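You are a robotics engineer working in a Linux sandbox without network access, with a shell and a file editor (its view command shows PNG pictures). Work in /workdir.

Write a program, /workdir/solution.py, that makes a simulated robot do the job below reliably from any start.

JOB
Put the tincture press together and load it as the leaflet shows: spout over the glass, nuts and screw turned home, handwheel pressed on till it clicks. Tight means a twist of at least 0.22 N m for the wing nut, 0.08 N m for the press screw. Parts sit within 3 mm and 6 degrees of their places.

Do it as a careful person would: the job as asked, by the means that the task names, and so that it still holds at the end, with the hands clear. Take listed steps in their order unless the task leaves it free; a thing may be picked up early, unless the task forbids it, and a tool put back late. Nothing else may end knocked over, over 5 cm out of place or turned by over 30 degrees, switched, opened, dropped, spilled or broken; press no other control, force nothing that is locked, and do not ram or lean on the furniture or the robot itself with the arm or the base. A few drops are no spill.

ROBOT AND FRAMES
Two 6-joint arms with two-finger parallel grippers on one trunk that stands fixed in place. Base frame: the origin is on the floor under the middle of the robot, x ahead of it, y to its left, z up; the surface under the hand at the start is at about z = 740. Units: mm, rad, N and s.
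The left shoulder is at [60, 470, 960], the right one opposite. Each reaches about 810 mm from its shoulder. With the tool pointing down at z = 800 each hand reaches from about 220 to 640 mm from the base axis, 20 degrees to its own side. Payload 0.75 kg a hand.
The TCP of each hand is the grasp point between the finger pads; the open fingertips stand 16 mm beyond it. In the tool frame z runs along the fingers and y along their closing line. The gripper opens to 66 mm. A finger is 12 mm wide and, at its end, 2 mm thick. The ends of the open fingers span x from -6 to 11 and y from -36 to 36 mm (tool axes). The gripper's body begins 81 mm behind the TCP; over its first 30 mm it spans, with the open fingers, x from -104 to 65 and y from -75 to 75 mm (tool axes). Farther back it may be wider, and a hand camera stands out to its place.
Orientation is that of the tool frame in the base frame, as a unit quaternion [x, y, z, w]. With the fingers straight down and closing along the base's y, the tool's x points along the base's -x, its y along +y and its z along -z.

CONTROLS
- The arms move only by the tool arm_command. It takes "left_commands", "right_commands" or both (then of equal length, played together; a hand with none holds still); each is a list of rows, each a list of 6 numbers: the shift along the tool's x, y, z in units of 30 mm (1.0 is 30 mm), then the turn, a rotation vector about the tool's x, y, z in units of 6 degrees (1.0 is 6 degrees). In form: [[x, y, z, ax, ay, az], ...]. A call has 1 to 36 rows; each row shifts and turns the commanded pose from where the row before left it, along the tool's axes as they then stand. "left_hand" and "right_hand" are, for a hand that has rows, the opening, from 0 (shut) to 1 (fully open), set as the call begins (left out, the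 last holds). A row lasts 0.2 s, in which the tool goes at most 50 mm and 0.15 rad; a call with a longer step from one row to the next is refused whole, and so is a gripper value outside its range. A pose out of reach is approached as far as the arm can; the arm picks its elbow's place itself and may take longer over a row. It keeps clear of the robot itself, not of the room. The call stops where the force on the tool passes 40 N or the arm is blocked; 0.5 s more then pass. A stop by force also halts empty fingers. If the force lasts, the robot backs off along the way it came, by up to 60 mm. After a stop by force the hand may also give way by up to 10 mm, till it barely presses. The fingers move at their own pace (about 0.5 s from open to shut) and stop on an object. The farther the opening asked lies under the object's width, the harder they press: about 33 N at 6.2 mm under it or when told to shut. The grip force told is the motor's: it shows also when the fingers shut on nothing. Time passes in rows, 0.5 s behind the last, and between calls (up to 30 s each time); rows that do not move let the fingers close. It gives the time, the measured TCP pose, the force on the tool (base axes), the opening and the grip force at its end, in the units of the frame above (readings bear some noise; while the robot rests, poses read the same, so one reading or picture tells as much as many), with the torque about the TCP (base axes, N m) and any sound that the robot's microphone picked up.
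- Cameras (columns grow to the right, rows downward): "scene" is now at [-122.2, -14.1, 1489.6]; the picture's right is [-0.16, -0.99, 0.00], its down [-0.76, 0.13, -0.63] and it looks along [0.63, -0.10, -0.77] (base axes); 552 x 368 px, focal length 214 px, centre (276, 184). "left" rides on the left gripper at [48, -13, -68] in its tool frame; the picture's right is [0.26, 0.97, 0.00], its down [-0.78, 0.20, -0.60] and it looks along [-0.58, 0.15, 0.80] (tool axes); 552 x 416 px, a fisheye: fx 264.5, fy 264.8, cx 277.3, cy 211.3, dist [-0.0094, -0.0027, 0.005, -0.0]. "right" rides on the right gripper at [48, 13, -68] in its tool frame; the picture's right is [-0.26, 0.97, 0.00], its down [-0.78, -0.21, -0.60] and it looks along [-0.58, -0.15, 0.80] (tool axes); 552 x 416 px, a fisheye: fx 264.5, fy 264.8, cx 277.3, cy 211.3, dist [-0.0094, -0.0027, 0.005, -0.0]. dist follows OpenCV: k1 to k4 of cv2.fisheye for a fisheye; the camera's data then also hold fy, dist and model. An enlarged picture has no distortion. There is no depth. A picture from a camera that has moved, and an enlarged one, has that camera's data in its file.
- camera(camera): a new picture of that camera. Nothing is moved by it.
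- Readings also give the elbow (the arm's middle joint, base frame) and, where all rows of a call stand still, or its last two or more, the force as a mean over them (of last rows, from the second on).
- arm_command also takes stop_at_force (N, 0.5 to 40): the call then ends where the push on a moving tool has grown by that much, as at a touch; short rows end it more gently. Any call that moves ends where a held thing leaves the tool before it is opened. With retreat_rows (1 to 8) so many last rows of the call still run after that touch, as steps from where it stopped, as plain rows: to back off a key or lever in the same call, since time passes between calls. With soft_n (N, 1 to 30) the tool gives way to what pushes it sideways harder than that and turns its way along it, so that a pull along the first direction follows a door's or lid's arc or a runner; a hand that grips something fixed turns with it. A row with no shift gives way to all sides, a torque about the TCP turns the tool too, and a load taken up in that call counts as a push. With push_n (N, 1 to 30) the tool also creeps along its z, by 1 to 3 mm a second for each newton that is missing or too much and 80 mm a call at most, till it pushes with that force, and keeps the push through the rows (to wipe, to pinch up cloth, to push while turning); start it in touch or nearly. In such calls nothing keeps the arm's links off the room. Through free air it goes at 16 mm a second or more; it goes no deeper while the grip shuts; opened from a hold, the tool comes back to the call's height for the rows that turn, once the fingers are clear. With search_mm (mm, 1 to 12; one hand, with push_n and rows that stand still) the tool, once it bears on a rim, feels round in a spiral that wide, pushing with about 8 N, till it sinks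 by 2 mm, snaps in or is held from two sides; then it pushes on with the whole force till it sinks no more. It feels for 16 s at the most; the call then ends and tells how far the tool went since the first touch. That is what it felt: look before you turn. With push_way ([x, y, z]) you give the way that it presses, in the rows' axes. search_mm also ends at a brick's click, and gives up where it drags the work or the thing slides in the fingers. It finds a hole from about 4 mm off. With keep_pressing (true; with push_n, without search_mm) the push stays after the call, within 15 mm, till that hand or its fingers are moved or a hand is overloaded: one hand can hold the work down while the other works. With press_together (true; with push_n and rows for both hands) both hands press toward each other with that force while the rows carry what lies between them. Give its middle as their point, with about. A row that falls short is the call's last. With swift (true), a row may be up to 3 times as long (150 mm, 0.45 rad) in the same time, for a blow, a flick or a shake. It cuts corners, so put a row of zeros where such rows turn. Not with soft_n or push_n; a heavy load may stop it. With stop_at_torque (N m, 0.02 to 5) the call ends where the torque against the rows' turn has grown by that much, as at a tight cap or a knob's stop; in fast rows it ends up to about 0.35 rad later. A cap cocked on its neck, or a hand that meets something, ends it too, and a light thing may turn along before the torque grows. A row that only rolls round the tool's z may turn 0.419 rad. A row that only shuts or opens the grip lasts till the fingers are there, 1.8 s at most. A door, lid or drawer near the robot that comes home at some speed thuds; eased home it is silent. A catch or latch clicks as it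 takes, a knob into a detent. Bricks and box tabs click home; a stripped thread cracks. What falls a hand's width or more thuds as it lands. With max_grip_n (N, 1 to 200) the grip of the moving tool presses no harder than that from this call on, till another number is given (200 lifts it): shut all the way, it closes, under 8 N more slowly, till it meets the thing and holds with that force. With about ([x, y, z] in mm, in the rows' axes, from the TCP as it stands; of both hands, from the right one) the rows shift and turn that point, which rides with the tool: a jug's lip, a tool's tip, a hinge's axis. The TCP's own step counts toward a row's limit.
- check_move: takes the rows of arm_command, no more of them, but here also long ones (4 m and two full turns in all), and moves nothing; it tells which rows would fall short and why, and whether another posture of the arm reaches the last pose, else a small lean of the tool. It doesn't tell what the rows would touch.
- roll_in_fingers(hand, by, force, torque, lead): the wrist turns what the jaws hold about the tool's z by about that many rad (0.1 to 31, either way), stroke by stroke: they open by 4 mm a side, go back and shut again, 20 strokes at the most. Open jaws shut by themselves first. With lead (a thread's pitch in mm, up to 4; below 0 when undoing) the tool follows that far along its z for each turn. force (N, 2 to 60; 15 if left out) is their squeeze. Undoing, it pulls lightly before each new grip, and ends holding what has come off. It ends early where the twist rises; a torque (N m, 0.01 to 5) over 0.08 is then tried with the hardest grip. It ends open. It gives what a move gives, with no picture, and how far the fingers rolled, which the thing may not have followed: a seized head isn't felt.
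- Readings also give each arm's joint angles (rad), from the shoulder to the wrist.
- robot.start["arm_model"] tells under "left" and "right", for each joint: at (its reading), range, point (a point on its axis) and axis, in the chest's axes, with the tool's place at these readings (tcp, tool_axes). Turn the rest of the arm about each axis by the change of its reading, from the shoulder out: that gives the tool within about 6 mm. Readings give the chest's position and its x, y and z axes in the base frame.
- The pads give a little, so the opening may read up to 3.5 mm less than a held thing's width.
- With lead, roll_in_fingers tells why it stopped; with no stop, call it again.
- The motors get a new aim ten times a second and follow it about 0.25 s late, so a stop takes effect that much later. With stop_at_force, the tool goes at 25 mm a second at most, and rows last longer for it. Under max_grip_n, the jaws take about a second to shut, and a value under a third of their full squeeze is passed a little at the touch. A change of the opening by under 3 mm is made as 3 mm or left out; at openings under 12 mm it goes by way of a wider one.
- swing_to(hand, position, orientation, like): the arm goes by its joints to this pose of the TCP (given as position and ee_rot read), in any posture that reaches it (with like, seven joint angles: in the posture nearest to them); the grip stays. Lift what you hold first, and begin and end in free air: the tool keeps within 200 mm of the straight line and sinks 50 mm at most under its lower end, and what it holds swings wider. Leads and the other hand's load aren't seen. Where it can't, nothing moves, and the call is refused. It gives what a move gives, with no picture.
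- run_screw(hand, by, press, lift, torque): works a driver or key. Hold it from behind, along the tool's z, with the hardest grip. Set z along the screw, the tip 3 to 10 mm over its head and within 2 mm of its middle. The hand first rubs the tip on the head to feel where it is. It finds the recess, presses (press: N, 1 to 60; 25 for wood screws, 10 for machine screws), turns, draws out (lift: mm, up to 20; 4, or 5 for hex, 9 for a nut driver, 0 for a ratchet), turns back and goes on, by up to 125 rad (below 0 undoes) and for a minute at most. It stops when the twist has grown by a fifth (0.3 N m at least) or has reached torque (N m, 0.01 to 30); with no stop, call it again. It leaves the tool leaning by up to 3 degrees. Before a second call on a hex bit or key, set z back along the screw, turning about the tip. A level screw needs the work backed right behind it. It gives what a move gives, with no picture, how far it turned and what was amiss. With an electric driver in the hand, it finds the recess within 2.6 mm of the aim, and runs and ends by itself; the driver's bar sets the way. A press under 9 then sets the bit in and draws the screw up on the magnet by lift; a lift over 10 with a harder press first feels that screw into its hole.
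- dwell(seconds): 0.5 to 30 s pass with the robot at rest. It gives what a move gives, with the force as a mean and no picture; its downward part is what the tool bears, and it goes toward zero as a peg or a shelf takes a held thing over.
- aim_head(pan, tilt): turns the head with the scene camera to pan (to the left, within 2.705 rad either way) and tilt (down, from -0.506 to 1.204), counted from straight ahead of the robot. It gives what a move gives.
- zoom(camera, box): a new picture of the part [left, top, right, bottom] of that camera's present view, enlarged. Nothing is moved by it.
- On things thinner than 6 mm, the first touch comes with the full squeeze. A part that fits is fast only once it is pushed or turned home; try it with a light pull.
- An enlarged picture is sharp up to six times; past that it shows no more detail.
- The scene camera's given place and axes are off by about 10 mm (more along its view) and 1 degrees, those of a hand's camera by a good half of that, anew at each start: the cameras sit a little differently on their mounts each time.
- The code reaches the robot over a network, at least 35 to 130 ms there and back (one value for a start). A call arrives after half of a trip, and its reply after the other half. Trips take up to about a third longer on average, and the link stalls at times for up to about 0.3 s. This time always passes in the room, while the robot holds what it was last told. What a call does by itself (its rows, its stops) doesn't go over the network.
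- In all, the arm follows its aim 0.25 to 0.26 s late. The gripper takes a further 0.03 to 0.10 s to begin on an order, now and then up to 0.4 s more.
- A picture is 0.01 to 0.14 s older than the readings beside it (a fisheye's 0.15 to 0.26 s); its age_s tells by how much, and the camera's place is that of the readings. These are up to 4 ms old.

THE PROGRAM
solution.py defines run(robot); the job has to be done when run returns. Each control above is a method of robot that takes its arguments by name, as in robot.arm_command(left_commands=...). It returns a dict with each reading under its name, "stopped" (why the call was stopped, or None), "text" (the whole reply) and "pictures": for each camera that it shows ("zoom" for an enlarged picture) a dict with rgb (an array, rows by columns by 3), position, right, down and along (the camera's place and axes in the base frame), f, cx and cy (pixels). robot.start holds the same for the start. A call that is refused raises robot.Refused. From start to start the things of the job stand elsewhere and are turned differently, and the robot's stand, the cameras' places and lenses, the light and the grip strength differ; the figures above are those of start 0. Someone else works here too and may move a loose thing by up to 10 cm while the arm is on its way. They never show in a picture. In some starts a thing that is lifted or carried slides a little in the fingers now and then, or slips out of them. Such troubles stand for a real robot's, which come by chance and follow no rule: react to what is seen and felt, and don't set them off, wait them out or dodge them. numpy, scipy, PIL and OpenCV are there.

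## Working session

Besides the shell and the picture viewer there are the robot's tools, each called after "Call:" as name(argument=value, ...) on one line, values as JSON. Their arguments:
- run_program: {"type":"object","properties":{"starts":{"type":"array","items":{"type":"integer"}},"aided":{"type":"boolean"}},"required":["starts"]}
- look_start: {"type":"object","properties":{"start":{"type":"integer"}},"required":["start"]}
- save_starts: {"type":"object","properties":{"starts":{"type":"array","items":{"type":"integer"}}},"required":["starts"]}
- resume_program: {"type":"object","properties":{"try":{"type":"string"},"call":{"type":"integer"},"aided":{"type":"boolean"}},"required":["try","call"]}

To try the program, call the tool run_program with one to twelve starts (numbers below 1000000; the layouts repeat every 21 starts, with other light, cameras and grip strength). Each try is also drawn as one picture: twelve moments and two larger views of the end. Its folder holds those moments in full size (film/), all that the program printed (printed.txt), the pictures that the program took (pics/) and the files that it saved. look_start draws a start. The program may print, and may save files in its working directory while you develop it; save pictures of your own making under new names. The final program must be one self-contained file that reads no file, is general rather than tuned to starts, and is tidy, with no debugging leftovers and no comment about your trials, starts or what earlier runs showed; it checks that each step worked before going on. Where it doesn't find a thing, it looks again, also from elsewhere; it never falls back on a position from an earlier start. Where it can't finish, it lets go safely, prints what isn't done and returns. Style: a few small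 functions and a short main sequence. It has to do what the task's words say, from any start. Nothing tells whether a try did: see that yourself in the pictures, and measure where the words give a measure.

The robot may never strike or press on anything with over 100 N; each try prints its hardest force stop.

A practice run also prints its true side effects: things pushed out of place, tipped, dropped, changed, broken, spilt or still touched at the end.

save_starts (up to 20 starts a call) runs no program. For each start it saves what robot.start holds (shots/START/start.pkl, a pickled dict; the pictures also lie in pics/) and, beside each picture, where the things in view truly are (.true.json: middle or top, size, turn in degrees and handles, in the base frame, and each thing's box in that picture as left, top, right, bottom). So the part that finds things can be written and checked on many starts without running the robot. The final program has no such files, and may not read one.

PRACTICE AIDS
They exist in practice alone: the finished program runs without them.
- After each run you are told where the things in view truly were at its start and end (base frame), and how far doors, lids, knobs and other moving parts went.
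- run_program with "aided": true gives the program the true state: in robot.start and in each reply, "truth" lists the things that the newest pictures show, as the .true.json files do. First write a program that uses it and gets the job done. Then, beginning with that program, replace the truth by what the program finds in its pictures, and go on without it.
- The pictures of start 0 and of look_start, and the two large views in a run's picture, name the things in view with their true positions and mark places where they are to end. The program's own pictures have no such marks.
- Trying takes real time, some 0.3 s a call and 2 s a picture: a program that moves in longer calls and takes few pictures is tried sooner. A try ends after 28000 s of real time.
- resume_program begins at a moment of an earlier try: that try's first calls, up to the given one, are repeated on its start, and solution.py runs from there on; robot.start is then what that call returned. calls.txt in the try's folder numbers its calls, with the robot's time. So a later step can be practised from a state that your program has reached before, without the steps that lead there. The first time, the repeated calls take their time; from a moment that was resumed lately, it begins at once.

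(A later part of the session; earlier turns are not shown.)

```bash
cd /workdir && cat src/1_geometry.py src/2_arm.py src/3_camera.py
```

```text
"""Assemble and load the tincture press with two camera-guided arms.

Lengths are in mm and angles in rad. Poses are 4 x 4 matrices, or stacks of them.
"""
from contextlib import suppress
from dataclasses import dataclass, field, replace
from functools import lru_cache

import cv2
import numpy as np
from numpy.linalg import inv, norm
from scipy.ndimage import gaussian_filter1d
from scipy.optimize import least_squares
from scipy.spatial import ConvexHull
from scipy.spatial.transform import Rotation

TABLE = 740.0
PI = np.pi
RANDOM = np.random.default_rng(0)


class Setback(Exception):
    """A step did not work; it may after another look."""


class OutOfReach(Setback):
    """No way was found to carry a part."""


# ---------------------------------------------------------------- geometry

def pose(x=0, y=0, z=0, yaw=0, pitch=0, roll=0):
    """A shift followed by turns about z, y and x. Arrays give a stack of poses."""
    v = np.stack(np.broadcast_arrays(x, y, z, yaw, pitch, roll), -1).astype(float)
    T = np.zeros(v.shape[:-1] + (4, 4))
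    turns = Rotation.from_euler("ZYX", v.reshape(-1, 6)[:, 3:]).as_matrix()
    T[..., :3, :3] = turns.reshape(v.shape[:-1] + (3, 3))
    T[..., :3, 3], T[..., 3, 3] = v[..., :3], 1
    return T


def twist(v):
    """The pose of a shift and a rotation vector."""
    v = np.asarray(v, float)
    T = np.zeros(v.shape[:-1] + (4, 4))
    T[..., :3, :3] = Rotation.from_rotvec(v[..., 3:]).as_matrix()
    T[..., :3, 3], T[..., 3, 3] = v[..., :3], 1
    return T


def untwist(T):
    return np.concatenate([T[..., :3, 3], Rotation.from_matrix(T[..., :3, :3]).as_rotvec()], -1)


def place(T, points):
    """Points of shape (n, 3), taken through one pose or a stack of them."""
    return points @ np.swapaxes(T[..., :3, :3], -1, -2) + T[..., None, :3, 3]


def unit(v):
    return v / norm(v)


def mesh(*axes):
    """Every combination of the values, as one flat array for each axis."""
    return [a.ravel() for a in np.meshgrid(*axes, indexing="ij")]


def around(n):
    return np.arange(n) * 2 * PI / n


def heading(T):
    return np.arctan2(T[..., 1, 0], T[..., 0, 0])


def lean(T):
    return np.arccos(np.clip(T[..., 2, 2], -1, 1))


def apart(A, B):
    """How far two poses differ: their height counts half and their turn at a lever of 40 mm."""
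    return norm(np.r_[(A - B)[:3, 3] * [1, 1, 0.5], untwist(inv(A) @ B)[3:] * 40])


# ---------------------------------------------------------------- arms

UPPER_ARM, CROOK, FOREARM, HAND, FINGERTIP, WIDEST = 305.86, 0.196, 300.0, 199.75, 16.0, 66.0
LOWEST_JOINTS = np.array([-2.2, -1.5, 0.5, -1.4, 0.4, -2.95])
HIGHEST_JOINTS = np.array([2.2, 1.21, 2.95, 1.4, 2.12, 2.95])


class Arm:
    """One arm with its camera. Joints and poses are true ones: the readings plus the calibration."""

    def __init__(self, robot, name):
        self.robot, self.name, self.side = robot, name, 1 if name == "right" else -1
        self.shoulder = np.array([60, -470 * self.side, 960.0])
        self.offsets, self.mount_error = np.zeros(6), np.zeros(6)
        self.sag, self.heard_snap, self.stalls, self.misses = np.zeros(6), False, 0, []
        self.take(robot.start)
        self.restart()
        self.lens = Lens(robot.start["pictures"][name])
        self.mount = inv(self.forward(self.read)) @ self.lens.given

    def take(self, reply):
        self.read = np.array(reply[self.name + "_joint angles"])[[0, 1, 3, 4, 5, 6]]
        self.gap = reply[self.name + "_finger_gap"]
        self.force = np.array(reply[self.name + "_force"])
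        self.torque = -np.array(reply[self.name + "_torque"]) @ self.forward(self.read)[:3, 2]
        self.heard_snap |= "snap" in reply["text"]
        self.stopped = reply.get("stopped") or ("out of reach" if "out of reach" in reply["text"] else None)
        self.reply = reply

    @property
    def joints(self):
        return self.read + self.offsets

    @property
    def tool(self):
        return self.forward(self.joints)

    @property
    def camera(self):
        """The camera's pose in the tool's frame."""
        return twist(self.mount_error) @ self.mount

    def elbow(self, q):
        return (pose(*self.shoulder, self.side * q[..., 0], q[..., 1] + CROOK)
                @ pose(z=UPPER_ARM, pitch=q[..., 2] - CROOK))

    def forward(self, q):
        return (self.elbow(q) @ pose(z=FOREARM, yaw=self.side * q[..., 3], pitch=q[..., 4])
                @ pose(z=HAND, yaw=self.side * q[..., 5]))

    def inverse(self, T):
        wrist = T[..., :3, 3] - HAND * T[..., :3, 2] - self.shoulder
        far, waist = norm(wrist, axis=-1), np.arctan2(wrist[..., 1], wrist[..., 0])
        bend = np.arccos(np.clip((far**2 - UPPER_ARM**2 - FOREARM**2) / (2 * UPPER_ARM * FOREARM), -1, 0.962))
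        upper = np.arccos(wrist[..., 2] / far) - np.arctan2(FOREARM * np.sin(bend), UPPER_ARM + FOREARM * np.cos(bend))
        M = np.swapaxes(pose(yaw=waist, pitch=upper + bend), -1, -2) @ T
        return np.stack([self.side * waist, upper - CROOK, bend + CROOK,
                         self.side * np.arctan2(M[..., 1, 2], M[..., 0, 2]), lean(M),
                         self.side * np.arctan2(M[..., 2, 1], -M[..., 2, 0])], -1)

    def allows(self, q, spare=0.0):
        """Whether the joints are in their ranges and the elbow does not stick out at the robot's side."""
        read = q - self.offsets
        reach = UPPER_ARM * np.sin(q[..., 1] + CROOK) + FOREARM * np.sin(q[..., 1] + q[..., 2])
        return np.all((read > LOWEST_JOINTS + spare) & (read < HIGHEST_JOINTS - spare), -1) & (reach > 240 * np.sin(q[..., 0]))

    def misgivings(self, tools):
        """A cost for poses like those in which something went wrong before."""
        return sum((20 * np.exp(-(norm((tools - T)[..., :3, 3], axis=-1) / 120) ** 2
                                - (norm((tools - T)[..., :3, :3], axis=(-1, -2)) / 0.6) ** 2) for T in self.misses), 0)

    def lag(self, q, way):
        """How far the readings rest from the aim after the joints came along the given way (+1 or -1)."""
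        play = np.array([5.5, 4 + 11 * np.sin(max(q[1] + CROOK, 0)), 9, 4, 4, 4]) / 1000
        return self.sag + [0, 0.003 + play[1], 0.012, 0, 0, 0] - play * way

    def restart(self):
        """Go on from where the arm is, after a move that ended on its own terms."""
        self.plan, self.way = self.read, np.zeros(6)
        self.aim = self.read - self.lag(self.read, 0)

    def learn(self, share):
        """Take in where the soft joints came to rest. What sag cannot explain is an error in the aim as reckoned."""
        sag = self.sag + share * np.clip(self.read - self.plan, -0.03, 0.03)
        self.sag = np.clip(sag, -0.008, 0.008)
        self.aim = self.aim + sag - self.sag

    @property
    def planned(self):
        return self.forward(self.plan + self.offsets)

    def rows(self, path, step=15, turn=0.13, reversal=0.002):
        """Rows of [shift, turn] that lead gently through the joint angles and take up the joints' play."""
        path, aims = np.vstack([self.plan, path - self.offsets]), [self.aim]
        for here, there in zip(path, path[1:]):
            self.way = np.clip(self.way + (there - here) / reversal, -1, 1)
            aims += [here - self.lag(here, self.way), there - self.lag(there, self.way)]
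        aims = resample(np.array(aims), np.arange(len(aims)), np.linspace(0, len(aims) - 1, 8 * len(aims) - 7))
        moves = steps(self.forward(aims))
        cost = np.r_[0, np.cumsum(np.maximum(norm(moves[:, :3], axis=1) / step, norm(moves[:, 3:], axis=1) / turn))]
        ramp = np.arange(int(cost[-1] * 1.05) + 3)
        pace = np.minimum(np.minimum(ramp + 1, ramp[::-1] + 0.5), 2)
        aims = resample(aims, cost, np.r_[0, np.cumsum(pace)] / pace.sum() * cost[-1])
        self.plan, self.aim = path[-1], aims[-1]
        poses = self.forward(aims)
        poses[:, :3, 3] = poses[:, :3, 3].round(1)      # as the controller rounds each row
        return np.vstack([steps(poses), np.zeros(6)])

    def roll(self, angle, pace=0.4):
        """Rows that turn the last joint alone; clockwise, looking along the fingers, is positive."""
        count = int(abs(angle) / pace) + 1
        self.plan, self.aim = (q + [0, 0, 0, 0, 0, self.side * angle] for q in (self.plan, self.aim))
        return np.vstack([np.tile([0, 0, 0, 0, 0, angle / count], (count, 1)), np.zeros(6)])

    def send(self, rows, opening=None, **options):
        """Play the rows; whether they ran to their end."""
        scaled = (rows / np.repeat([30, np.radians(6)], 3)).tolist()
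        if opening is not None:
            options[self.name + "_hand"] = float(np.clip(opening / WIDEST, 0, 1))
        for first in range(0, len(scaled), 36):
            try:
                self.take(self.robot.arm_command(**{self.name + "_commands": scaled[first:first + 36]}, **options))
            except self.robot.Refused as refusal:
                self.restart()
                raise Setback(f"a move of the {self.name} arm was refused: {refusal}") from None
            if self.stopped or "push_n" in options:
                self.restart()
                return not self.stopped
        return True

    def fly(self, rows):
        """Play rows that are meant to meet nothing."""
        if not self.send(rows):
            raise Setback(f"the {self.name} arm was stopped: {self.stopped}")

    def glide(self, goal, step=15):
        """Go along a straight line, into touch if need be."""
        here = self.planned
        move = untwist(inv(here) @ goal)
        count = int(max(norm(move[:3]) / 15, norm(move[3:]) / 0.15)) + 1
        path = self.inverse(here @ twist(np.outer(np.arange(1, count + 1) / count, move)))
        return self.send(self.rows(self.within_limits(path, self.plan), step, reversal=0.005))

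    def within_limits(self, path, first):
        path = np.unwrap(np.vstack([first, path]), axis=0)[1:]
        return np.clip(path, LOWEST_JOINTS + self.offsets, HIGHEST_JOINTS + self.offsets)

    def settle(self, goal, within=1.0):
        """Come down to a pose in free air, each joint from one side, until the readings agree with it."""
        end, above = self.inverse(np.array([goal, pose(z=7) @ goal]))
        if not self.allows(end, -0.02) or abs(end - self.joints).max() > 1:
            raise Setback(f"the {self.name} arm is at the end of its reach")
        run_up = np.where(above > end, 1, -1) * np.clip(abs(above - end), 0.004, 0.06)
        for share in (0.8, 0.5, 0.3, 0):
            self.fly(np.vstack([self.rows(end + run_up), self.rows(end)]))
            if apart(self.tool, goal) < within:
                break
            self.learn(share)

    def push(self, force, **options):
        """Press straight down with a force in N."""
        self.send(np.zeros((5, 6)), push_n=force, push_way=(-self.tool[2, :3]).tolist(), **options)

    def grip(self, opening, force=200):
        return self.send(np.zeros((3, 6)), opening, max_grip_n=force)

    def clear(self, lens, X, gap):
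        """Which points of the camera's frame are in a picture and not behind a finger."""
        seen = lens.shows(lens.project(X)) & (X[:, 2] > 0.55 * norm(X, axis=1))
        for side, finger in zip((-1, 1), FINGERS):
            to_finger = pose(y=-side * gap / 2) @ self.camera
            seen &= ~finger.hides(place(to_finger, X), to_finger[:3, 3], 1.0)
        return seen

    def look(self, shape=None, T=None):
        """A picture from the hand's camera, enlarged on a shape at T if that is small enough."""
        X = place(inv(self.tool @ self.camera) @ T, shape.cloud) if shape else np.zeros((0, 3))
        pixels = self.lens.project(X[self.clear(self.lens, X, self.gap)])
        half = max(np.ptp(pixels, axis=0).max() / 2 + 28, 50) if len(pixels) else np.inf
        if half > 150:
            return View(self, self.robot.camera(camera=self.name)["pictures"][self.name])
        middle = np.clip((pixels.min(0) + pixels.max(0)) / 2, half, self.lens.size - half)
        box = np.r_[middle - half, middle + half].tolist()
        return View(self, self.robot.zoom(camera=self.name, box=box)["pictures"]["zoom"])


def steps(poses):
    return untwist(inv(poses[:-1]) @ poses[1:])


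def resample(path, marks, wanted):
    return np.stack([np.interp(wanted, marks, column) for column in path.T], -1)


# ---------------------------------------------------------------- cameras

class Lens:
    """The projection of one picture, fisheye or not, and the camera's pose as the robot gives it."""

    def __init__(self, picture):
        self.focal = np.array([picture["f"], picture.get("fy", picture["f"])])
        self.centre = np.array([picture["cx"], picture["cy"]]) - 0.5
        self.size = np.array(picture["rgb"].shape[1::-1])
        self.bulge = picture["dist"] if picture.get("model") == "fisheye" else None
        axes = Rotation.from_matrix(np.transpose([picture[k] for k in ("right", "down", "along")]))
        self.given = twist(np.r_[picture["position"], axes.as_rotvec()])

    def project(self, X):
        if self.bulge is None:
            return self.centre + self.focal * X[..., :2] / np.maximum(X[..., 2:], 1e-3)
        off = np.hypot(X[..., :1], X[..., 1:2]) + 1e-9
        angle = np.minimum(np.arctan2(off, X[..., 2:]), 1.6)
        return self.centre + self.focal * X[..., :2] * angle * np.polyval([*self.bulge[::-1], 1], angle**2) / off

    def shows(self, pixels, margin=3):
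        return np.all((pixels >= margin) & (pixels < self.size - 1 - margin), -1)
```

```bash
cd /workdir && cat src/4_shapes.py src/5_vision.py
```

```text
# ---------------------------------------------------------------- shapes

def circle(r, z, x=0, y=0, n=48):
    return np.c_[x + r * np.cos(around(n)), y + r * np.sin(around(n)), np.full(n, z)]


def rectangle(x0, x1, y0, y1, z):
    return np.array([(x0, y0, z), (x1, y0, z), (x1, y1, z), (x0, y1, z)], float)


def prism(outline, other_z):
    return np.vstack([outline, outline * [1, 1, 0] + [0, 0, other_z]])


def cylinder(r, z0, z1, x=0, y=0):
    return prism(circle(r, z0, x, y, 20), z1)


def upright(r, z0, z1):
    return r, (0, 0, z0), (0, 0, z1)


def edge(corners, closed=True, far_side=False):
    """Rows of point, direction and a flag for edges that only show where they face away from the eye."""
    corners = np.array(corners, float)
    corners = np.vstack([corners, corners[:1]]) if closed else corners
    marks = np.r_[0, np.cumsum(norm(np.diff(corners, axis=0), axis=1))]
    count = int(2.6 * np.sqrt(marks[-1])) + 1
    wanted = (np.arange(count) + 0.5) / count * marks[-1]
    points = resample(corners, marks, wanted)
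    along = resample(corners, marks, wanted + 0.01) - points
    return np.c_[points, along / norm(along, axis=1)[:, None], np.full(count, far_side)]


class Solid:
    """A convex body, with a convex hollow if it has one."""

    def __init__(self, corners, hollow=None):
        self.corners, self.hollow = np.array(corners, float), None if hollow is None else Solid(hollow)
        self.faces = np.unique(ConvexHull(self.corners).equations.round(4), axis=0)

    def span(self, points, eye, grow):
        """The stretch of each line from a point (0) to the eye (1) that lies inside."""
        room = grow - self.faces[:, 3] - points @ self.faces[:, :3].T
        rate = (eye - points) @ self.faces[:, :3].T + 1e-9
        return (np.where(rate < 0, room / rate, 0).max(1).clip(0, None),
                np.where(rate > 0, room / rate, 1).min(1).clip(None, 1))

    def hides(self, points, eye, grow=-0.4):
        enter, leave = self.span(points, eye, grow)
        if self.hollow is None:
            return enter < leave
        first, last = self.hollow.span(points, eye, -grow)
        return (enter < leave) & ((first > enter) | (last < leave))


def tube(outer, inner, z0, z1, y=0):
    return Solid(cylinder(outer, z0, z1, 0, y), cylinder(inner + 0.2, z0 - 1, z1 + 1, 0, y))


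@dataclass(eq=False)
class Grasp:
    tool: np.ndarray    # the tool's pose in the part's frame
    width: float
    opening: float
    firm: bool = True   # fit to mount the part with, not just to shift it on the table
    squeeze: float = 200
    risk: float = 0     # a cost for holding the part so
    toll: float = 0.01  # and one for each mm that it is carried so


def grasps(y, z, yaws, floor, width, opening, tilts=(0, 0.2, 0.4, 0.6, 0.8), frame=np.eye(4), **kind):
    """Grasps at a point y from the axis, turned round the axis and tilted, with the fingertips above a floor."""
    yaw, tilt = mesh(yaws, np.unique(np.r_[tilts, np.negative(tilts)]))
    depth = np.minimum((z - floor - 6 * abs(np.sin(tilt))) / np.cos(tilt), 12)
    tools = frame @ pose(z=z, yaw=yaw) @ pose(y=y, pitch=PI + tilt) @ pose(x=-3.5, z=depth - FINGERTIP)
    return [Grasp(tool, width, opening, **kind) for tool in tools]


@dataclass(eq=False)
class Shape:
    """What a part looks like and how it is held. Its origin is the middle of its underside."""
    name: str
    colour: str
    face: float                                     # the height over the table at which that colour shows
    solids: list
    edges: list
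    rounds: list = field(default_factory=list)      # the radius and the two ends of each cylinder
    grasps: list = field(default_factory=list)
    turns: int = 0                                  # its symmetry about z; 0 for a round part
    spin: float = 0                                 # how far it may have turned about z unnoticed
    rests: tuple = (np.eye(4),)                     # the poses that it can lie in
    leans: tuple = ()                               # others that it can be let go in
    support: float = 0.55                           # the share of its edges that a good picture shows
    fallen: "Shape" = None                          # how it lies and is held once it has toppled

    def __post_init__(self):
        self.edges = np.vstack(self.edges)
        self.corners = np.vstack([solid.corners for solid in self.solids])
        self.cloud = np.vstack([self.corners, self.edges[:, :3]])
        self.height = self.corners[:, 2].max()
        self.radius = norm(place(self.rests[0], self.corners)[:, :2], axis=1).max()

    def middle(self, T):
        """The upright frame at the middle of the shape at T."""
        return pose(*place(T, np.array([[0, 0, self.height / 2]]))[0], heading(T))

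    def yaws(self, step):
        """The turns about z that look different."""
        return np.arange(0, 2 * PI / self.turns - 1e-6, step) if self.turns else np.zeros(1)

    def outline(self, eye):
        """The points and directions of the edges that an eye in the shape's frame sees."""
        rows = [self.edges]
        for r, *ends in self.rounds:
            axis = unit(np.subtract(*ends))
            side = np.cross(axis, eye - ends[0])
            share = min(r / norm(side), 1)
            for sign in (-1, 1):
                rows.append(edge(ends + r * (sign * np.sqrt(1 - share**2) * unit(side)
                                             + share * unit(np.cross(side, axis))), False))
        rows = np.vstack(rows)
        faces_eye = np.sum((eye - rows[:, :3]) * np.cross(rows[:, 3:6], [0, 0, 1]), 1) > 0
        rows = rows[~(faces_eye & (rows[:, 6] > 0))]
        rows = rows[~self.hides(rows[:, :3], eye)]
        return rows[:, :3], rows[:, 3:6]

    def hides(self, points, eye, grow=-0.4):
        return np.any([solid.hides(points, eye, grow) for solid in self.solids], 0) & (self.colour != "clear")


def rim_edges(outer, inner, z0, z1, y):
    return [edge(circle(outer, z0, 0, y)), edge(circle(outer, z1, 0, y), far_side=True),
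            edge(circle(inner, z0, 0, y)), edge(circle(inner, z1, 0, y)[::-1], far_side=True)]


AXIS_Y, GLASS_Y, POSTS = 26.8, -57.6, (-75, 75)
ABOUT_FACE = pose(0, 2 * AXIS_Y, 0, PI)     # the base turned so shows the same block and posts
BLOCK = rectangle(-93.8, 93.8, -30, 83.4, 53.9)
WING = np.array([(8.5, 0, 2.1), (12, 0, 4.2), (20, 0, 12), (20, 0, 21), (14, 0, 22), (7, 0, 11)])
WINGS = [WING * [side, 1, 1] for side in (-1, 1)]
LYING, TIPPED = (pose(z=8.5 * np.cos(dip), roll=PI / 2 + dip) @ pose(z=-11) for dip in (0, 0.55))
ROLLED = LYING @ pose(yaw=[0, -0.31, 0.31])     # a lying nut rolls on its hub until a wing meets the table
SPOKE = np.array([(11, -6, 19), (23, -8, 19), (29, -4.5, 19), (29, 4.5, 19), (23, 8, 19), (11, 6, 19)], float)
SPOKES = place(pose(yaw=around(4)), SPOKE)
HEXAGON = place(pose(yaw=PI / 6), circle(12.7, 102, n=6))
ANY_WAY = around(24)

BASE = Shape(
    "base", "blue", 54, turns=1, support=0.45,
    solids=[Solid(prism(BLOCK, 6)), Solid(prism(rectangle(-100, 100, -86, 86, 6), 0))]
    + [Solid(cylinder(r, 55, top, x, AXIS_Y)) for x in POSTS for r, top in ((7, 175), (4, 209))]
    + [tube(55.3, 50.5, 55, 59, y=AXIS_Y), tube(25.5, 21.7, 7, 10.5, y=GLASS_Y)],
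    edges=[edge(BLOCK), edge(BLOCK * [1, 1, 0] + [0, 0, 8.5]), edge(rectangle(-100, 100, -86, 86, 6))]
    + [edge([corner, corner * [1, 1, 0] + [0, 0, 8]], False) for corner in BLOCK]
    + rim_edges(55.3, 50.5, 55.5, 59.3, AXIS_Y) + rim_edges(25.5, 21.8, 7.4, 10.8, GLASS_Y)
    + [edge(circle(r, z, x, AXIS_Y)) for x in POSTS for r, z in ((7, 55), (7, 175), (3, 209))],
    rounds=[(r, (x, AXIS_Y, z0), (x, AXIS_Y, z1)) for x in POSTS for r, z0, z1 in ((7, 55, 175), (4, 175, 207))],
    grasps=[grasp for x in POSTS for grasp in grasps(0, 135, ANY_WAY, 60, 14, 60, (0.5, 0.65, 0.8), frame=pose(x, AXIS_Y))])
GLASS = Shape(
    "glass", "clear", 26,
    solids=[Solid(cylinder(21, 0, 44))],
    edges=[edge(circle(r, z)) for r, z in ((21, 44), (17.7, 44), (21, 0.5))]
    + [edge(circle(21, z)[::-1], far_side=True) for z in (38.4, 40.6)], rounds=[upright(21, 2, 42)],
    grasps=grasps(0, 33, ANY_WAY, 23, 42, 62))
PAN = Shape(
    "pan", "bright", 10, turns=1, spin=0.08,
    solids=[Solid(cylinder(50, 0, 3)), tube(50, 46.2, 3, 18), Solid(cylinder(3.7, 3, 13)),
            Solid(place(pose(0, -50, 8.8, roll=PI / 2), cylinder(2.7, 0, 36)))],
    edges=[edge(circle(50, 18)), edge(circle(46.2, 18)), edge(circle(2.6, 13)),
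           edge(place(pose(0, -45.9, 8.8, roll=PI / 2), circle(2.5, 0)))],
    rounds=[(2.7, (0, -52, 8.8), (0, -79, 8.8))],
    grasps=grasps(48, 13, ANY_WAY[np.cos(ANY_WAY) > -0.85], 6.5, 4, 24)
    + grasps(-48, 13, ANY_WAY[np.cos(ANY_WAY) < 0.85], 6.5, 4, 24))
DISC = Shape(
    "disc", "bright", 10,
    solids=[tube(29, 4.2, 0, 10)],
    edges=[edge(circle(29, 8.8)), edge(circle(29, 0)), edge(circle(4.4, 10))],
    grasps=grasps(0, 7, ANY_WAY, 2, 58, 66))
SLEEVE = Shape(
    "sleeve", "bright", 65,
    solids=[tube(33, 29.5, 0, 65)],
    edges=[edge(circle(33, 65)), edge(circle(29.5, 63.8))], rounds=[upright(33, 2, 63)],
    grasps=[grasp for y in (-31.3, 31.3) for grasp in grasps(y, 57, ANY_WAY, 45, 3.5, 22, (0, 0.25, 0.5))])
BUNDLE = Shape(
    "bundle", "herb", 36, support=0.45,
    solids=[Solid(cylinder(26, 0, 40))],
    edges=[edge(circle(24.5, 40))], rounds=[upright(26.5, 8, 32)],
    grasps=grasps(0, 32, ANY_WAY, 24, 53, 66, squeeze=5))
PLATE = Shape(
    "plate", "dark", 10,
    solids=[Solid(cylinder(29, 0, 7.7)), Solid(cylinder(12, 7, 34))],
    edges=[edge(circle(29, 7.7)), edge(circle(29, 0.3)), edge(circle(12, 34)), edge(circle(9, 34))],
    rounds=[upright(12, 8, 33)],
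    grasps=grasps(0, 27, ANY_WAY, 17, 24, 46))
BAR = Shape(
    "crossbar", "green", 16, turns=2, spin=0.05,
    solids=[Solid(prism(rectangle(-92, 92, -15, 15, 16), 0)), Solid(cylinder(12, 16, 22))],
    edges=[edge(rectangle(-92, 92, -15, 15, 16)), edge(rectangle(-92, 92, -15, 15, 0)),
           edge(circle(12, 22)), edge(circle(7.3, 22)), edge(circle(12, 16))]
    + [edge(circle(r, z, x)) for x in POSTS for r, z in ((5.5, 16), (4.5, 15))],
    grasps=grasps(0, 10, around(2), 3, 30, 54))
ON_BACK, ON_SIDE = pose(z=22, roll=PI), pose(z=15, roll=PI / 2) @ pose(z=-11)
BAR.fallen = replace(
    BAR, rests=(ON_BACK, ON_SIDE), leans=(np.eye(4), *pose(z=92, pitch=[-PI / 2, PI / 2]) @ pose(z=-8)),
    grasps=BAR.grasps + grasps(0, 16, around(2), 7, 30, 54, frame=inv(ON_BACK), firm=False)
    + grasps(0, 15, around(2), 3, 22, 46, frame=inv(ON_SIDE), firm=False))
FRAME = Shape(
    "base with crossbar", "blue", 54, support=0.45, rounds=BASE.rounds,
    solids=BASE.solids + [Solid(solid.corners + [0, AXIS_Y, 175]) for solid in BAR.solids],
    edges=[BASE.edges[abs(BASE.edges[:, 2] - 57.5) > 2.2], BAR.edges + [0, AXIS_Y, 175, 0, 0, 0, 0]])
NUT = Shape(
    "wing nut", "bright", 9, turns=2, spin=0.18, support=0.45, rests=(np.eye(4), LYING, TIPPED),
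    leans=(*ROLLED[1:], *(pose(z=8.5 * abs(np.sin(roll)), roll=roll) for roll in (-0.55, -0.4, -0.2, 0.2, 0.4, 0.55))),
    solids=[Solid(cylinder(8.5, 0, 11))] + [Solid(np.vstack([w + [0, 1.75, 0], w - [0, 1.75, 0]])) for w in WINGS],
    edges=[edge(circle(r, z)) for r in (8.5, 5.1) for z in (0, 11.1)]
    + [edge(w[k:k + 2] + [0, y, 0], False) for w in WINGS for y in (-1.75, 1.75) for k in range(5)],
    rounds=[upright(8.45, 0, 11)],
    grasps=grasps(0, 16, around(2) + PI / 2, 7, 40, 56, (0, 0.2, 0.4, 0.6))
    + grasps(0, 7, around(2), 1.5, 17, 40, (0, 0.4, 0.7), firm=False)
    + grasps(0, 8.5, around(2), 2, 13, 36, (0, 0.3, 0.55, 0.8), inv(LYING) @ pose(y=5.5), firm=False)
    + [grasp for rest in (*ROLLED, TIPPED) for grasp in grasps(
        0, 8.5, around(2) + PI / 2, 0, 40, 54, (0.2, 0.45, 0.65, 0.85), inv(rest) @ pose(y=-5),
        firm=False, squeeze=6, toll=0.09)])
SCREW = Shape(
    "press screw", "bright", 110, turns=2, spin=0.2,
    solids=[Solid(prism(HEXAGON, 86)), Solid(prism(rectangle(-4, 4, -4, 4, 110), 102)),
            Solid(cylinder(5.8, 40.5, 86)), Solid(cylinder(4.5, 0, 41))],
    edges=[edge(HEXAGON), edge(HEXAGON - [0, 0, 16]), edge(rectangle(-4, 4, -4, 4, 109)),
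           edge(rectangle(-4, 4, -4, 4, 102)), edge(circle(5.8, 40.5)), edge(circle(4.5, 3))]
    + [edge([corner, corner - [0, 0, 16]], False) for corner in HEXAGON],
    rounds=[upright(5.8, 41, 85), upright(4.5, 4, 40)],
    grasps=grasps(0, 96, around(6) + PI / 2, 87, 22, 44))
for end_on in SCREW.grasps:
    end_on.risk = 12 * (end_on.tool[2, 0] > 0.3)    # the camera then looks along the screw and cannot tell its lean
PRONE = pose(31, 0, 11, pitch=PI / 2 - 0.075) @ pose(z=-86, yaw=around(6))
SCREW.fallen = replace(SCREW, face=10, rests=(PRONE[0],), leans=(*PRONE[1:],),
                       grasps=grasps(0, 94, around(6), 87, 24, 44, (0.6, 0.8, 1.0)))
WHEEL = Shape(
    "handwheel", "red", 18, turns=4, spin=0.12,
    solids=[Solid(cylinder(11, 0, 20))] + [Solid(prism(spoke, 9)) for spoke in SPOKES],
    edges=[edge(circle(10, 20)), edge(circle(11, 0))]
    + [edge(spoke - [0, 0, 1], False, True) for spoke in SPOKES] + [edge(spoke - [0, 0, 10], False) for spoke in SPOKES],
    grasps=grasps(0, 14, around(4), 7, 58, 66))
HOLDER = Shape(
    "holder", "pine", 40, turns=4, spin=0.08,
    solids=[Solid(prism(rectangle(-30, 30, -30, 30, 40), 0))],
    edges=[edge(rectangle(-30, 30, -30, 30, 40)), edge(rectangle(-30, 30, -30, 30, 0))]
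    + [edge([corner, corner - [0, 0, 40]], False) for corner in rectangle(-30, 30, -30, 30, 40)])

FINGER = np.array([(x, y, z) for z, xs, ys in ((15.7, (-0.7, 9.5), (0, 1.5)), (-41, (-22, 26), (4, 22)),
                                               (-48, (-26, 30), (4, 28)), (-71, (-20, 24), (5, 29)))
                   for x in xs for y in ys], float)
FINGERS = [Solid(FINGER * [1, side, 1]) for side in (-1, 1)]
FINGER_LINE = np.array([(-12.7, 2.7, -18.3), (-0.7, 0, 15.7), (9.5, 0, 15.4), (9.5, 1.2, 15.4), (19.1, 12, -23.3)])
OPEN_FINGERS = Shape(
    "fingers", "dark", 0, solids=[Solid(cylinder(1, 0, 1))],
    edges=[edge((FINGER_LINE[k:k + 2] + [0, WIDEST / 2, 0]) * [1, side, 1], False) for k in (0, 1, 3) for side in (-1, 1)])


# ---------------------------------------------------------------- seeing

class View(Lens):
    """One picture from a hand camera."""

    def __init__(self, arm, picture):
        super().__init__(picture)
        self.arm, self.read, self.gap = arm, arm.read, arm.gap
        self.in_tool = inv(arm.forward(self.read)) @ self.given
        self.pixels = picture["rgb"]

    @property
    def rgb(self):
        return np.float32(self.pixels) / 255

    def pose_for(self, offsets, mount_error):
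        return self.arm.forward(self.read + offsets) @ twist(mount_error) @ self.in_tool

    @property
    def pose(self):
        return self.pose_for(self.arm.offsets, self.arm.mount_error)

    @property
    def tool(self):
        return self.pose @ inv(self.arm.camera)

    def outline(self, shape, T, others=()):
        """Visible edge points of a shape at T, in its own frame, with their pixels and normals."""
        to_camera = inv(self.pose) @ T
        eye = inv(to_camera)[:3, 3]
        points, along = shape.outline(eye)
        seen = self.arm.clear(self, place(to_camera, points), self.gap) | (shape is OPEN_FINGERS)
        for other, at in others:
            to_other = inv(at) @ T
            seen &= ~other.hides(place(to_other, points), place(to_other, eye[None])[0], 0.2)
        points, along = points[seen], along[seen]
        pixels = self.project(place(to_camera, points))
        run = self.project(place(to_camera, points + 0.1 * along)) - pixels
        return points, pixels, run[:, ::-1] * [1, -1] / (norm(run, axis=1)[:, None] + 1e-9)

    def scale(self, T):
        return self.focal[0] / norm(T[:3, 3] - self.pose[:3, 3])

    @lru_cache(3)
    def smooth(self, size):
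        return cv2.GaussianBlur(np.sqrt(self.rgb + 0.01), (0, 0), 0.7 * size)

    @lru_cache(1)
    def edge_strengths(self):
        """For eight directions, how strong an edge lies at each pixel."""
        dx, dy = (cv2.Scharr(self.smooth(1), cv2.CV_32F, *d) / 32 for d in ((1, 0), (0, 1)))
        xx, xy, yy = (np.einsum("ijk,ijk->ij", a, b) for a, b in ((dx, dx), (dx, dy), (dy, dy)))
        strength = 255 * np.clip(np.sqrt(xx + yy) * 20 - 0.2, 0, 1)
        return [np.uint8(strength * ((c * c * xx + 2 * c * s * xy + s * s * yy) / (xx + yy + 1e-9)) ** 4)
                for c, s in np.float32(circle(1, 0, n=16)[:8, :2])]

    @lru_cache(6)
    def edge_maps(self, spread):
        """The same within `spread` pixels."""
        near = (cv2.dilate(strength, np.ones((spread | 1, spread | 1))) for strength in self.edge_strengths())
        return np.array([np.pad(cv2.GaussianBlur(image, (0, 0), spread / 2)[1:-1, 1:-1], 1) for image in near])

    def edge_merit(self, shape, T, moves, blur, others):
        """For each of the poses T @ moves, how much of the shape's outline the picture shows."""
        points, _, normals = (a[::2] for a in self.outline(shape, T, others))
        maps = self.edge_maps(2 ** int(np.log2(np.clip(blur * self.scale(T), 1, 32)) + 0.5))
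        pixels = self.project(place(inv(self.pose) @ T @ moves, points))
        u, v = np.moveaxis(np.clip(pixels + 0.5, 0, self.size - 1).astype(int), -1, 0)
        direction = np.round(np.arctan2(normals[:, 1], normals[:, 0]) * 8 / PI).astype(int) % 8
        return maps[direction, v, u].sum(1, dtype=float)

    def nearest_edges(self, pixels, normals, window):
        """The distance along each normal to the likeliest edge within the window, and whether there is one."""
        size = 2 ** int(np.log2(max(window / 3, 1)))
        offs = np.arange(-window - size, window + size + 0.01, size / 2)
        across = normals[:, None, ::-1] * [1, -1]
        line = pixels[:, None] + offs[:, None] * normals[:, None]
        colours = sum(sample(self.smooth(size), line + k * size * across) for k in (-1.5, 0, 1.5)) / 3
        slope = norm(gaussian_filter1d(colours, 1.0, axis=1, order=1, mode="nearest"), axis=2) * 1.15
        before, peak, after = slope[:, :-2], slope[:, 1:-1], slope[:, 2:]
        merit = ((peak >= before) & (peak > after)) * np.minimum(peak, 0.06) * np.exp(-1.4 * (offs[1:-1] / window) ** 2)
        best = np.arange(len(pixels)), merit.argmax(1)
        shift = (before[best] - after[best]) / (before[best] - 2 * peak[best] + after[best] - 1e-9)
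        return offs[1:-1][best[1]] + size / 4 * np.clip(shift, -1, 1), (merit[best] > 0) & (peak[best] > 0.011)


def sample(image, pixels):
    return cv2.remap(image, pixels.astype(np.float32), None, cv2.INTER_LINEAR, borderMode=cv2.BORDER_REPLICATE)


def search(view, shape, T, modes, others):
    """The mix of the modes (rows of small moves) that best lays the shape on the picture's edges."""
    trials = np.vstack([np.zeros(len(modes)), RANDOM.normal(size=(4000, len(modes)))])
    for blur in np.geomspace(max(abs(modes[:3, :3]).max() / 2.5, 1), 0.6, 7):
        moves = twist(trials @ modes)
        merit = view.edge_merit(shape, T @ moves[0], inv(moves[0]) @ moves, blur, others)
        best = trials[np.argsort(-merit * np.exp(-0.005 * np.sum(trials**2, 1)))[:30]]
        scatter = RANDOM.multivariate_normal(np.zeros(len(modes)), 0.3 * np.cov(best.T), 1200)
        trials = np.vstack([best, np.tile(best, (40, 1)) + scatter])
    return best[0]


def refine(view, shape, T, modes, mix, others, windows):
    """Draw the outline onto the nearest edges, within ever smaller windows."""
    for window in windows:
        points, pixels, normals = view.outline(shape, T @ twist(mix @ modes), others)
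        if len(points) < 8:
            return T, 0.0
        reach = max(window * view.scale(T), 2)
        offs, found = view.nearest_edges(pixels, normals, reach)
        moved = view.project(place(inv(view.pose) @ T @ twist((mix + 1e-3 * np.eye(len(mix))) @ modes), points))
        rates = np.sum((moved - pixels) * normals, -1) / 1e-3
        weights = found / (1 + (offs / (0.4 * reach)) ** 2) ** 2 / (0.7 * reach) ** 2
        mix = mix + np.linalg.solve(np.eye(len(mix)) + rates * weights @ rates.T, rates @ (weights * offs) - mix)
    return T @ twist(mix @ modes), np.sum(found & (abs(offs) < 0.5 * reach)) / max(len(points), 25)


def fit(view, shape, T, doubt, others=(), axes=None, windows=(2, 1.5, 1, 0.6, 0.6)):
    """The pose of a shape that is expected within `doubt` of T, along and about the axes of a frame.

    Gives the pose and the share of the visible edges that were found there.
    """
    axes = inv(T) @ (shape.middle(T) if axes is None else axes)
    modes = np.vstack([untwist(axes @ twist(1e-3 * np.diag(doubt)) @ inv(axes)) / 1e-3, [0, 0, 0, 0, 0, shape.spin]])
    mixes = np.zeros(len(modes)), search(view, shape, T, modes, others)
    return max((refine(view, shape, T, modes, mix, others, windows) for mix in mixes), key=lambda found: found[1])


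def calibrate(arms, sightings, bases):
    """Find the joint offsets, camera mounts and base poses that explain where the cameras saw the base.

    A sighting is a view, the base's pose in its camera's frame and that pose's number in `bases`.
    """
    def misses(x):
        frames = pose(x[24::3], x[25::3], TABLE, x[26::3]) @ pose(0, AXIS_Y, 100)
        out = []
        for arm, values in zip(arms, x[:24].reshape(2, 12)):
            out.append(values / np.repeat([0.015, 0.04, 6, 0.006], 3))
            out.append((twist(values[6:]) @ arm.mount @ arm.fingers_seen)[:3, 3] / 0.3)
            own = [(v.read, v.in_tool @ seen @ pose(0, AXIS_Y, 100), n) for v, seen, n in sightings if v.arm is arm]
            if own:
                read, seen, number = map(np.array, zip(*own))
                found = arm.forward(read + values[:6]) @ twist(values[6:]) @ seen
                out.append((untwist(inv(frames[number]) @ found) / np.repeat([0.7, 0.0025], 3)).ravel())
        return np.concatenate(out)

    start = np.concatenate([np.r_[arm.offsets, arm.mount_error] for arm in arms]
                           + [(*T[:2, 3], heading(T)) for T in bases])
    x = least_squares(misses, start, loss="soft_l1", f_scale=2, x_scale="jac", ftol=1e-5).x
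    for arm, values in zip(arms, x[:24].reshape(2, 12)):
        arm.offsets, arm.mount_error = values[:6], values[6:]
    bases[:] = pose(x[24::3], x[25::3], TABLE, x[26::3])
```

```bash
cd /workdir && cat src/6_room.py src/7_finding.py
```

```text
# ---------------------------------------------------------------- room to move

CELL, MAP_CORNER, MAP_SIZE = 2.0, np.array([-60, -840]), np.array([420, 840])
MAP_X, MAP_Y = np.indices(MAP_SIZE) * CELL + MAP_CORNER[:, None, None]
MARGINS = np.array([0, 2, 4, 6, 10, 14, 20, 30])
CROWDING = np.array([np.inf, np.inf, 30, 16, 9, 5, 2.5, 1, 0])      # the cost of keeping just so many margins


def cells(points):
    index = np.clip((points[..., :2] - MAP_CORNER) / CELL + 0.5, 0, MAP_SIZE - 1).astype(np.int32)
    return index[..., 0], index[..., 1]


def footprint(points):
    hull = cv2.convexHull(np.ascontiguousarray(np.transpose(cells(points)[::-1])))
    return cv2.fillConvexPoly(np.zeros(MAP_SIZE, np.uint8), hull, 1) > 0


def covered(solid, T):
    cover = footprint(place(T, solid.corners))
    return cover & ~footprint(place(T, solid.hollow.corners)) if solid.hollow and lean(T) < 0.3 else cover


def widen(image, radius):
    size = 2 * int(radius / CELL) + 1
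    return cv2.dilate(image, cv2.getStructuringElement(cv2.MORPH_ELLIPSE, (size, size)))


def depth_inside(mask):
    return cv2.distanceTransform(np.uint8(mask), cv2.DIST_L2, 5) * CELL


def lattice(xs, ys, zs, spacing=11):
    """Points all over the two z faces of a box."""
    return np.transpose(mesh(*(np.linspace(a, b, int((b - a) / spacing) + 2) for a, b in (xs, ys)), zs))


FINGER_POINTS = np.vstack([lattice((-2 - 0.35 * back, 10 + 0.3 * back), (0, 2 + 0.33 * back), [FINGERTIP - back])
                           for back in (0, 8, 18, 30, 44, 60)])
HAND_POINTS = np.vstack([lattice((-38, 30), (-77, 77), (-75, -102)), lattice((42, 66), (-28, 28), (-73, -95)),
                         lattice((-116, -45), (-25, 25), (-100, -142)), lattice((-35, 35), (-35, 35), (-150, -220), 24)])
FOREARM_POINTS = np.vstack([circle(42, z, n=8) for z in range(60, 320, 25)])


class Terrain:
    """The heights of what stands on the table, and of what may stand beyond the stretch that the parts lie on."""

    def __init__(self, things, beyond):
        from_shoulder = np.hypot(MAP_X - 60, abs(MAP_Y) - 470)
        height = TABLE + np.select([from_shoulder < 75, from_shoulder < 115, MAP_X < 180], [270, 110, 95], -4)
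        height = height.astype(np.float32)
        for shape, T in things:
            for solid in shape.solids:
                cover = covered(solid, T)
                height[cover] = np.maximum(height[cover], place(T, solid.corners)[:, 2].max())
        self.levels = np.stack([widen(height, margin) for margin in MARGINS], -1).astype(np.int16)
        self.unknown = TABLE + np.select([beyond < 70, abs(MAP_Y) > 585, MAP_X > 260], [-8, 900, 275], -8)
        self.free = depth_inside((beyond < 20) & (height < TABLE))

    def crowding(self, arm, q, opening, load=np.zeros((0, 3)), drop=0):
        """For each set of joint angles, a cost that grows as the arm and its load come near to things."""
        costs, opening = [np.zeros(0)], np.broadcast_to(opening, len(q))
        for first in range(0, len(q), 300):
            some = slice(first, first + 300)
            tools, fingers = arm.forward(q[some]), FINGER_POINTS + opening[some, None, None] * [0, 0.5, 0]
            body = np.hstack([place(tools, HAND_POINTS), place(arm.elbow(q[some]), FOREARM_POINTS)]) - [0, 0, 6]
            points = np.hstack([body, place(tools, fingers), place(tools, fingers * [1, -1, 1]), place(tools, load)])
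            spots, z = cells(points), points[..., 2] - drop
            kept = np.all(z[..., None] > self.levels[spots] - 0.5, 1).sum(1)
            costs.append(CROWDING[kept] + 0.5 * np.sum(z < self.unknown[spots], 1))
        return np.concatenate(costs)

    def route(self, arm, goal, load=np.zeros((0, 3))):
        """Joint angles that lift the tool, swing it over what is in the way and lower it onto the goal."""
        ends, best = (arm.planned, goal), (np.inf, None)
        for level in np.arange(max(T[2, 3] for T in ends), TABLE + 480, 20):
            up, down = (arm.inverse(pose(z=np.linspace(0, level - T[2, 3], 12)) @ T) for T in ends)
            up, down = arm.within_limits(up, arm.plan), arm.within_limits(down, down[0])
            across = np.linspace(up[-1], down[-1], int(abs(up[-1] - down[-1]).max() / 0.04) + 2)
            cost = (min(self.crowding(arm, across, arm.gap, load, 18).max(), 200) + 0.06 * (level - TABLE)
                    + 0.3 * min(self.crowding(arm, np.vstack([up[2:], down[2:]]), arm.gap, load).max(), 200))
            if cost < best[0]:
                best = cost, np.vstack([up, across, down[::-1]])
            if best[0] < 0.06 * (level + 20 - TABLE):
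                break
        return best[1]

# ---------------------------------------------------------------- finding things by their colour

# Logarithms of redness, yellowness and brightness against the table's wood, and the spread of the last.
COLOURS = {"wood": (0, 0, 0, 0.5), "bright": (-0.24, -0.25, 0.85, 0.45), "clear": (-0.2, -0.18, 0.55, 0.7),
           "dark": (-0.21, -0.25, -0.95, 0.45), "herb": (-0.17, 0.02, 0.85, 0.4), "pine": (-0.06, 0.1, 0.6, 0.35),
           "blue": (-0.45, -0.45, 0.5, 0.5), "green": (-0.62, 0.03, 0.45, 0.5), "red": (0.72, -0.13, -0.25, 0.5)}
WORKTOP = (MAP_X > 170) & (MAP_X < 720) & (abs(MAP_Y) < 780)


def likeness(view, colours):
    """For each of the colours, how much each pixel looks like it."""
    tones = np.log(cv2.GaussianBlur(view.rgb, (0, 0), 0.7) + 0.03) @ np.float32([[1, 0, 0], [-1, 1, 1], [0, -1, 0]])
    tones -= np.percentile(tones[::4, ::4], 88, (0, 1))
    for _ in range(3):
        wood = np.exp(-100 * (tones[..., 0] ** 2 + tones[..., 1] ** 2))
        tones -= np.tensordot(wood, tones) / wood.sum()
    tones[..., 2] -= cv2.blur(wood * tones[..., 2], (101, 101)) / (cv2.blur(wood, (101, 101)) + 0.01)
    for *middle, spread in map(COLOURS.get, colours):
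        yield np.exp(-0.5 * (tones - middle) ** 2 @ np.array([0.07 + 0.2 * norm(middle[:2])] * 2 + [spread]) ** -2)


def unhidden(view, things):
    """The pixels that neither the fingers nor the known things cover."""
    mask = cv2.circle(np.zeros(view.size[::-1], np.float32), view.centre.astype(int).tolist(), 258, 1, -1)
    bodies = [place(view.tool @ pose(y=side * view.gap / 2), finger.corners) for side, finger in zip((-1, 1), FINGERS)]
    bodies = [(body[:, None] + body).reshape(-1, 3) / 2 for body in bodies]
    for body in bodies + [place(T, solid.corners) for shape, T in things for solid in shape.solids]:
        cv2.fillConvexPoly(mask, cv2.convexHull(view.project(place(inv(view.pose), body)).astype(np.int32)), 0)
    return cv2.erode(mask, np.ones((5, 5)))


def from_above(views, colour, height, things=()):
    """Maps, at a height over the table, of where the views show a colour and where they show wood."""
    total = np.zeros((*MAP_SIZE, 3), np.float32) + [0, 0.005, 0.05]
    for view in views:
        X = place(inv(view.pose), np.dstack([MAP_X, MAP_Y, np.full(MAP_SIZE, TABLE + height)]))
        mask, pixels = unhidden(view, things), view.project(X)
        layers = np.dstack([*likeness(view, (colour, "wood")), mask]) * mask[..., None]
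        total += sample(layers, pixels) * (view.shows(pixels) * (400 / norm(X, axis=2)) ** 4)[..., None]
    for known, T in things:
        total[widen(np.uint8(footprint(place(T, known.corners))), 5) > 0] = 0, 0.8, 1
    return np.float32(total[..., 0] / total[..., 2]), np.float32(total[..., 1] / total[..., 2])


def table_top(views, corners):
    """A map of the distance inside the edge of the table that the corners lie on."""
    wood = cv2.morphologyEx(np.uint8(from_above(views, "wood", 0)[1] > 0.5), cv2.MORPH_OPEN, np.ones((9, 9)))
    patches = cv2.connectedComponents(wood)[1]
    table = np.isin(patches, patches[footprint(corners)]) & (wood > 0)
    top = footprint(np.c_[MAP_X[table], MAP_Y[table]])
    return depth_inside(top) - depth_inside(~top)


def herb_share(view, T):
    """How much of the bundle's top at T shows the colour of herbs."""
    points = np.vstack([circle(r, BUNDLE.height, n=r) for r in (8, 14, 19)])
    X = place(inv(view.pose) @ T, points)
    greenness = np.log(view.smooth(2)) @ np.float32([-2, 4, -2])
    herb = sample(greenness, view.project(X)[None])[0] > np.percentile(greenness, 30) + 0.14
    seen = view.arm.clear(view, X, view.gap)
    return np.sum(seen & herb) / max(seen.sum(), 10)


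def stencils(shape, T):
    """Filters for the shape's face less its border, and for the table round it."""
    T, reach = pose(*MAP_CORNER + 200) @ T, int((shape.radius + 28) / CELL)
    crop = lambda mask: np.float32(mask[100 - reach:101 + reach, 100 - reach:101 + reach])
    face = crop(np.any([covered(solid, T) for solid in shape.solids if place(T, solid.corners)[:, 2].max() > shape.face - 12], 0))
    whole = crop(np.any([footprint(place(T, solid.corners)) for solid in shape.solids], 0))
    border, ring = widen(face, 10) - widen(face, 2), widen(whole, 26) - widen(whole, 8)
    face *= 1 + 3 * widen(1 - face, 8)
    return face / face.sum() - border / border.sum(), ring / ring.sum()


def guesses(views, shape, things, odds=WORKTOP, count=1):
    """The likeliest poses of a shape on the table. A search for several also heeds whatever is not wood."""
    colour, wood = from_above(views, shape.colour, shape.face, things)
    colour += 0.2 * (count > 1) * (1 - wood)
    yaws = around(max(int(shape.radius / 1.6), 16))
    turned = np.concatenate([pose(yaw=yaws if lean(rest) else shape.yaws(10 / shape.radius)) @ rest for rest in shape.rests])
    merits, which = np.zeros(MAP_SIZE), np.zeros(MAP_SIZE, int)
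    for k, (face, ring) in enumerate(stencils(shape, T) for T in turned):
        merit = cv2.filter2D(colour, -1, face) * cv2.filter2D(wood, -1, ring) * odds
        merits, which = np.maximum(merits, merit), np.where(merit > merits, k, which)
    for _ in range(count):
        best = np.unravel_index(merits.argmax(), MAP_SIZE)
        if merits[best] > 0.03:
            yield pose(MAP_X[best], MAP_Y[best], TABLE) @ turned[which[best]]
        merits *= np.hypot(MAP_X - MAP_X[best], MAP_Y - MAP_Y[best]) > shape.radius + 10


def rivals(shape, T):
    """The poses that a rough look cannot tell from T."""
    middle, low = shape.middle(T), place(T, shape.corners)[:, 2].max() < TABLE + 45
    if shape is NUT and low:
        return np.concatenate([pose(*middle[:2, 3], TABLE, around(12)) @ rest for rest in NUT.rests])
    if shape in (BAR, BAR.fallen) and low:
        return pose(*middle[:2, 3], TABLE, heading(T) + np.array([0, 0, 0, PI])) @ [np.eye(4), ON_BACK, ON_SIDE, ON_SIDE]
    if shape is SCREW.fallen:
        return np.concatenate([middle @ pose(yaw=yaw) @ inv(middle) @ T @ pose(yaw=around(6)[:3]) for yaw in (0, PI)])
    return T @ pose(yaw=shape.yaws(PI / 8)) if shape in (NUT, SCREW) else [T]
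```

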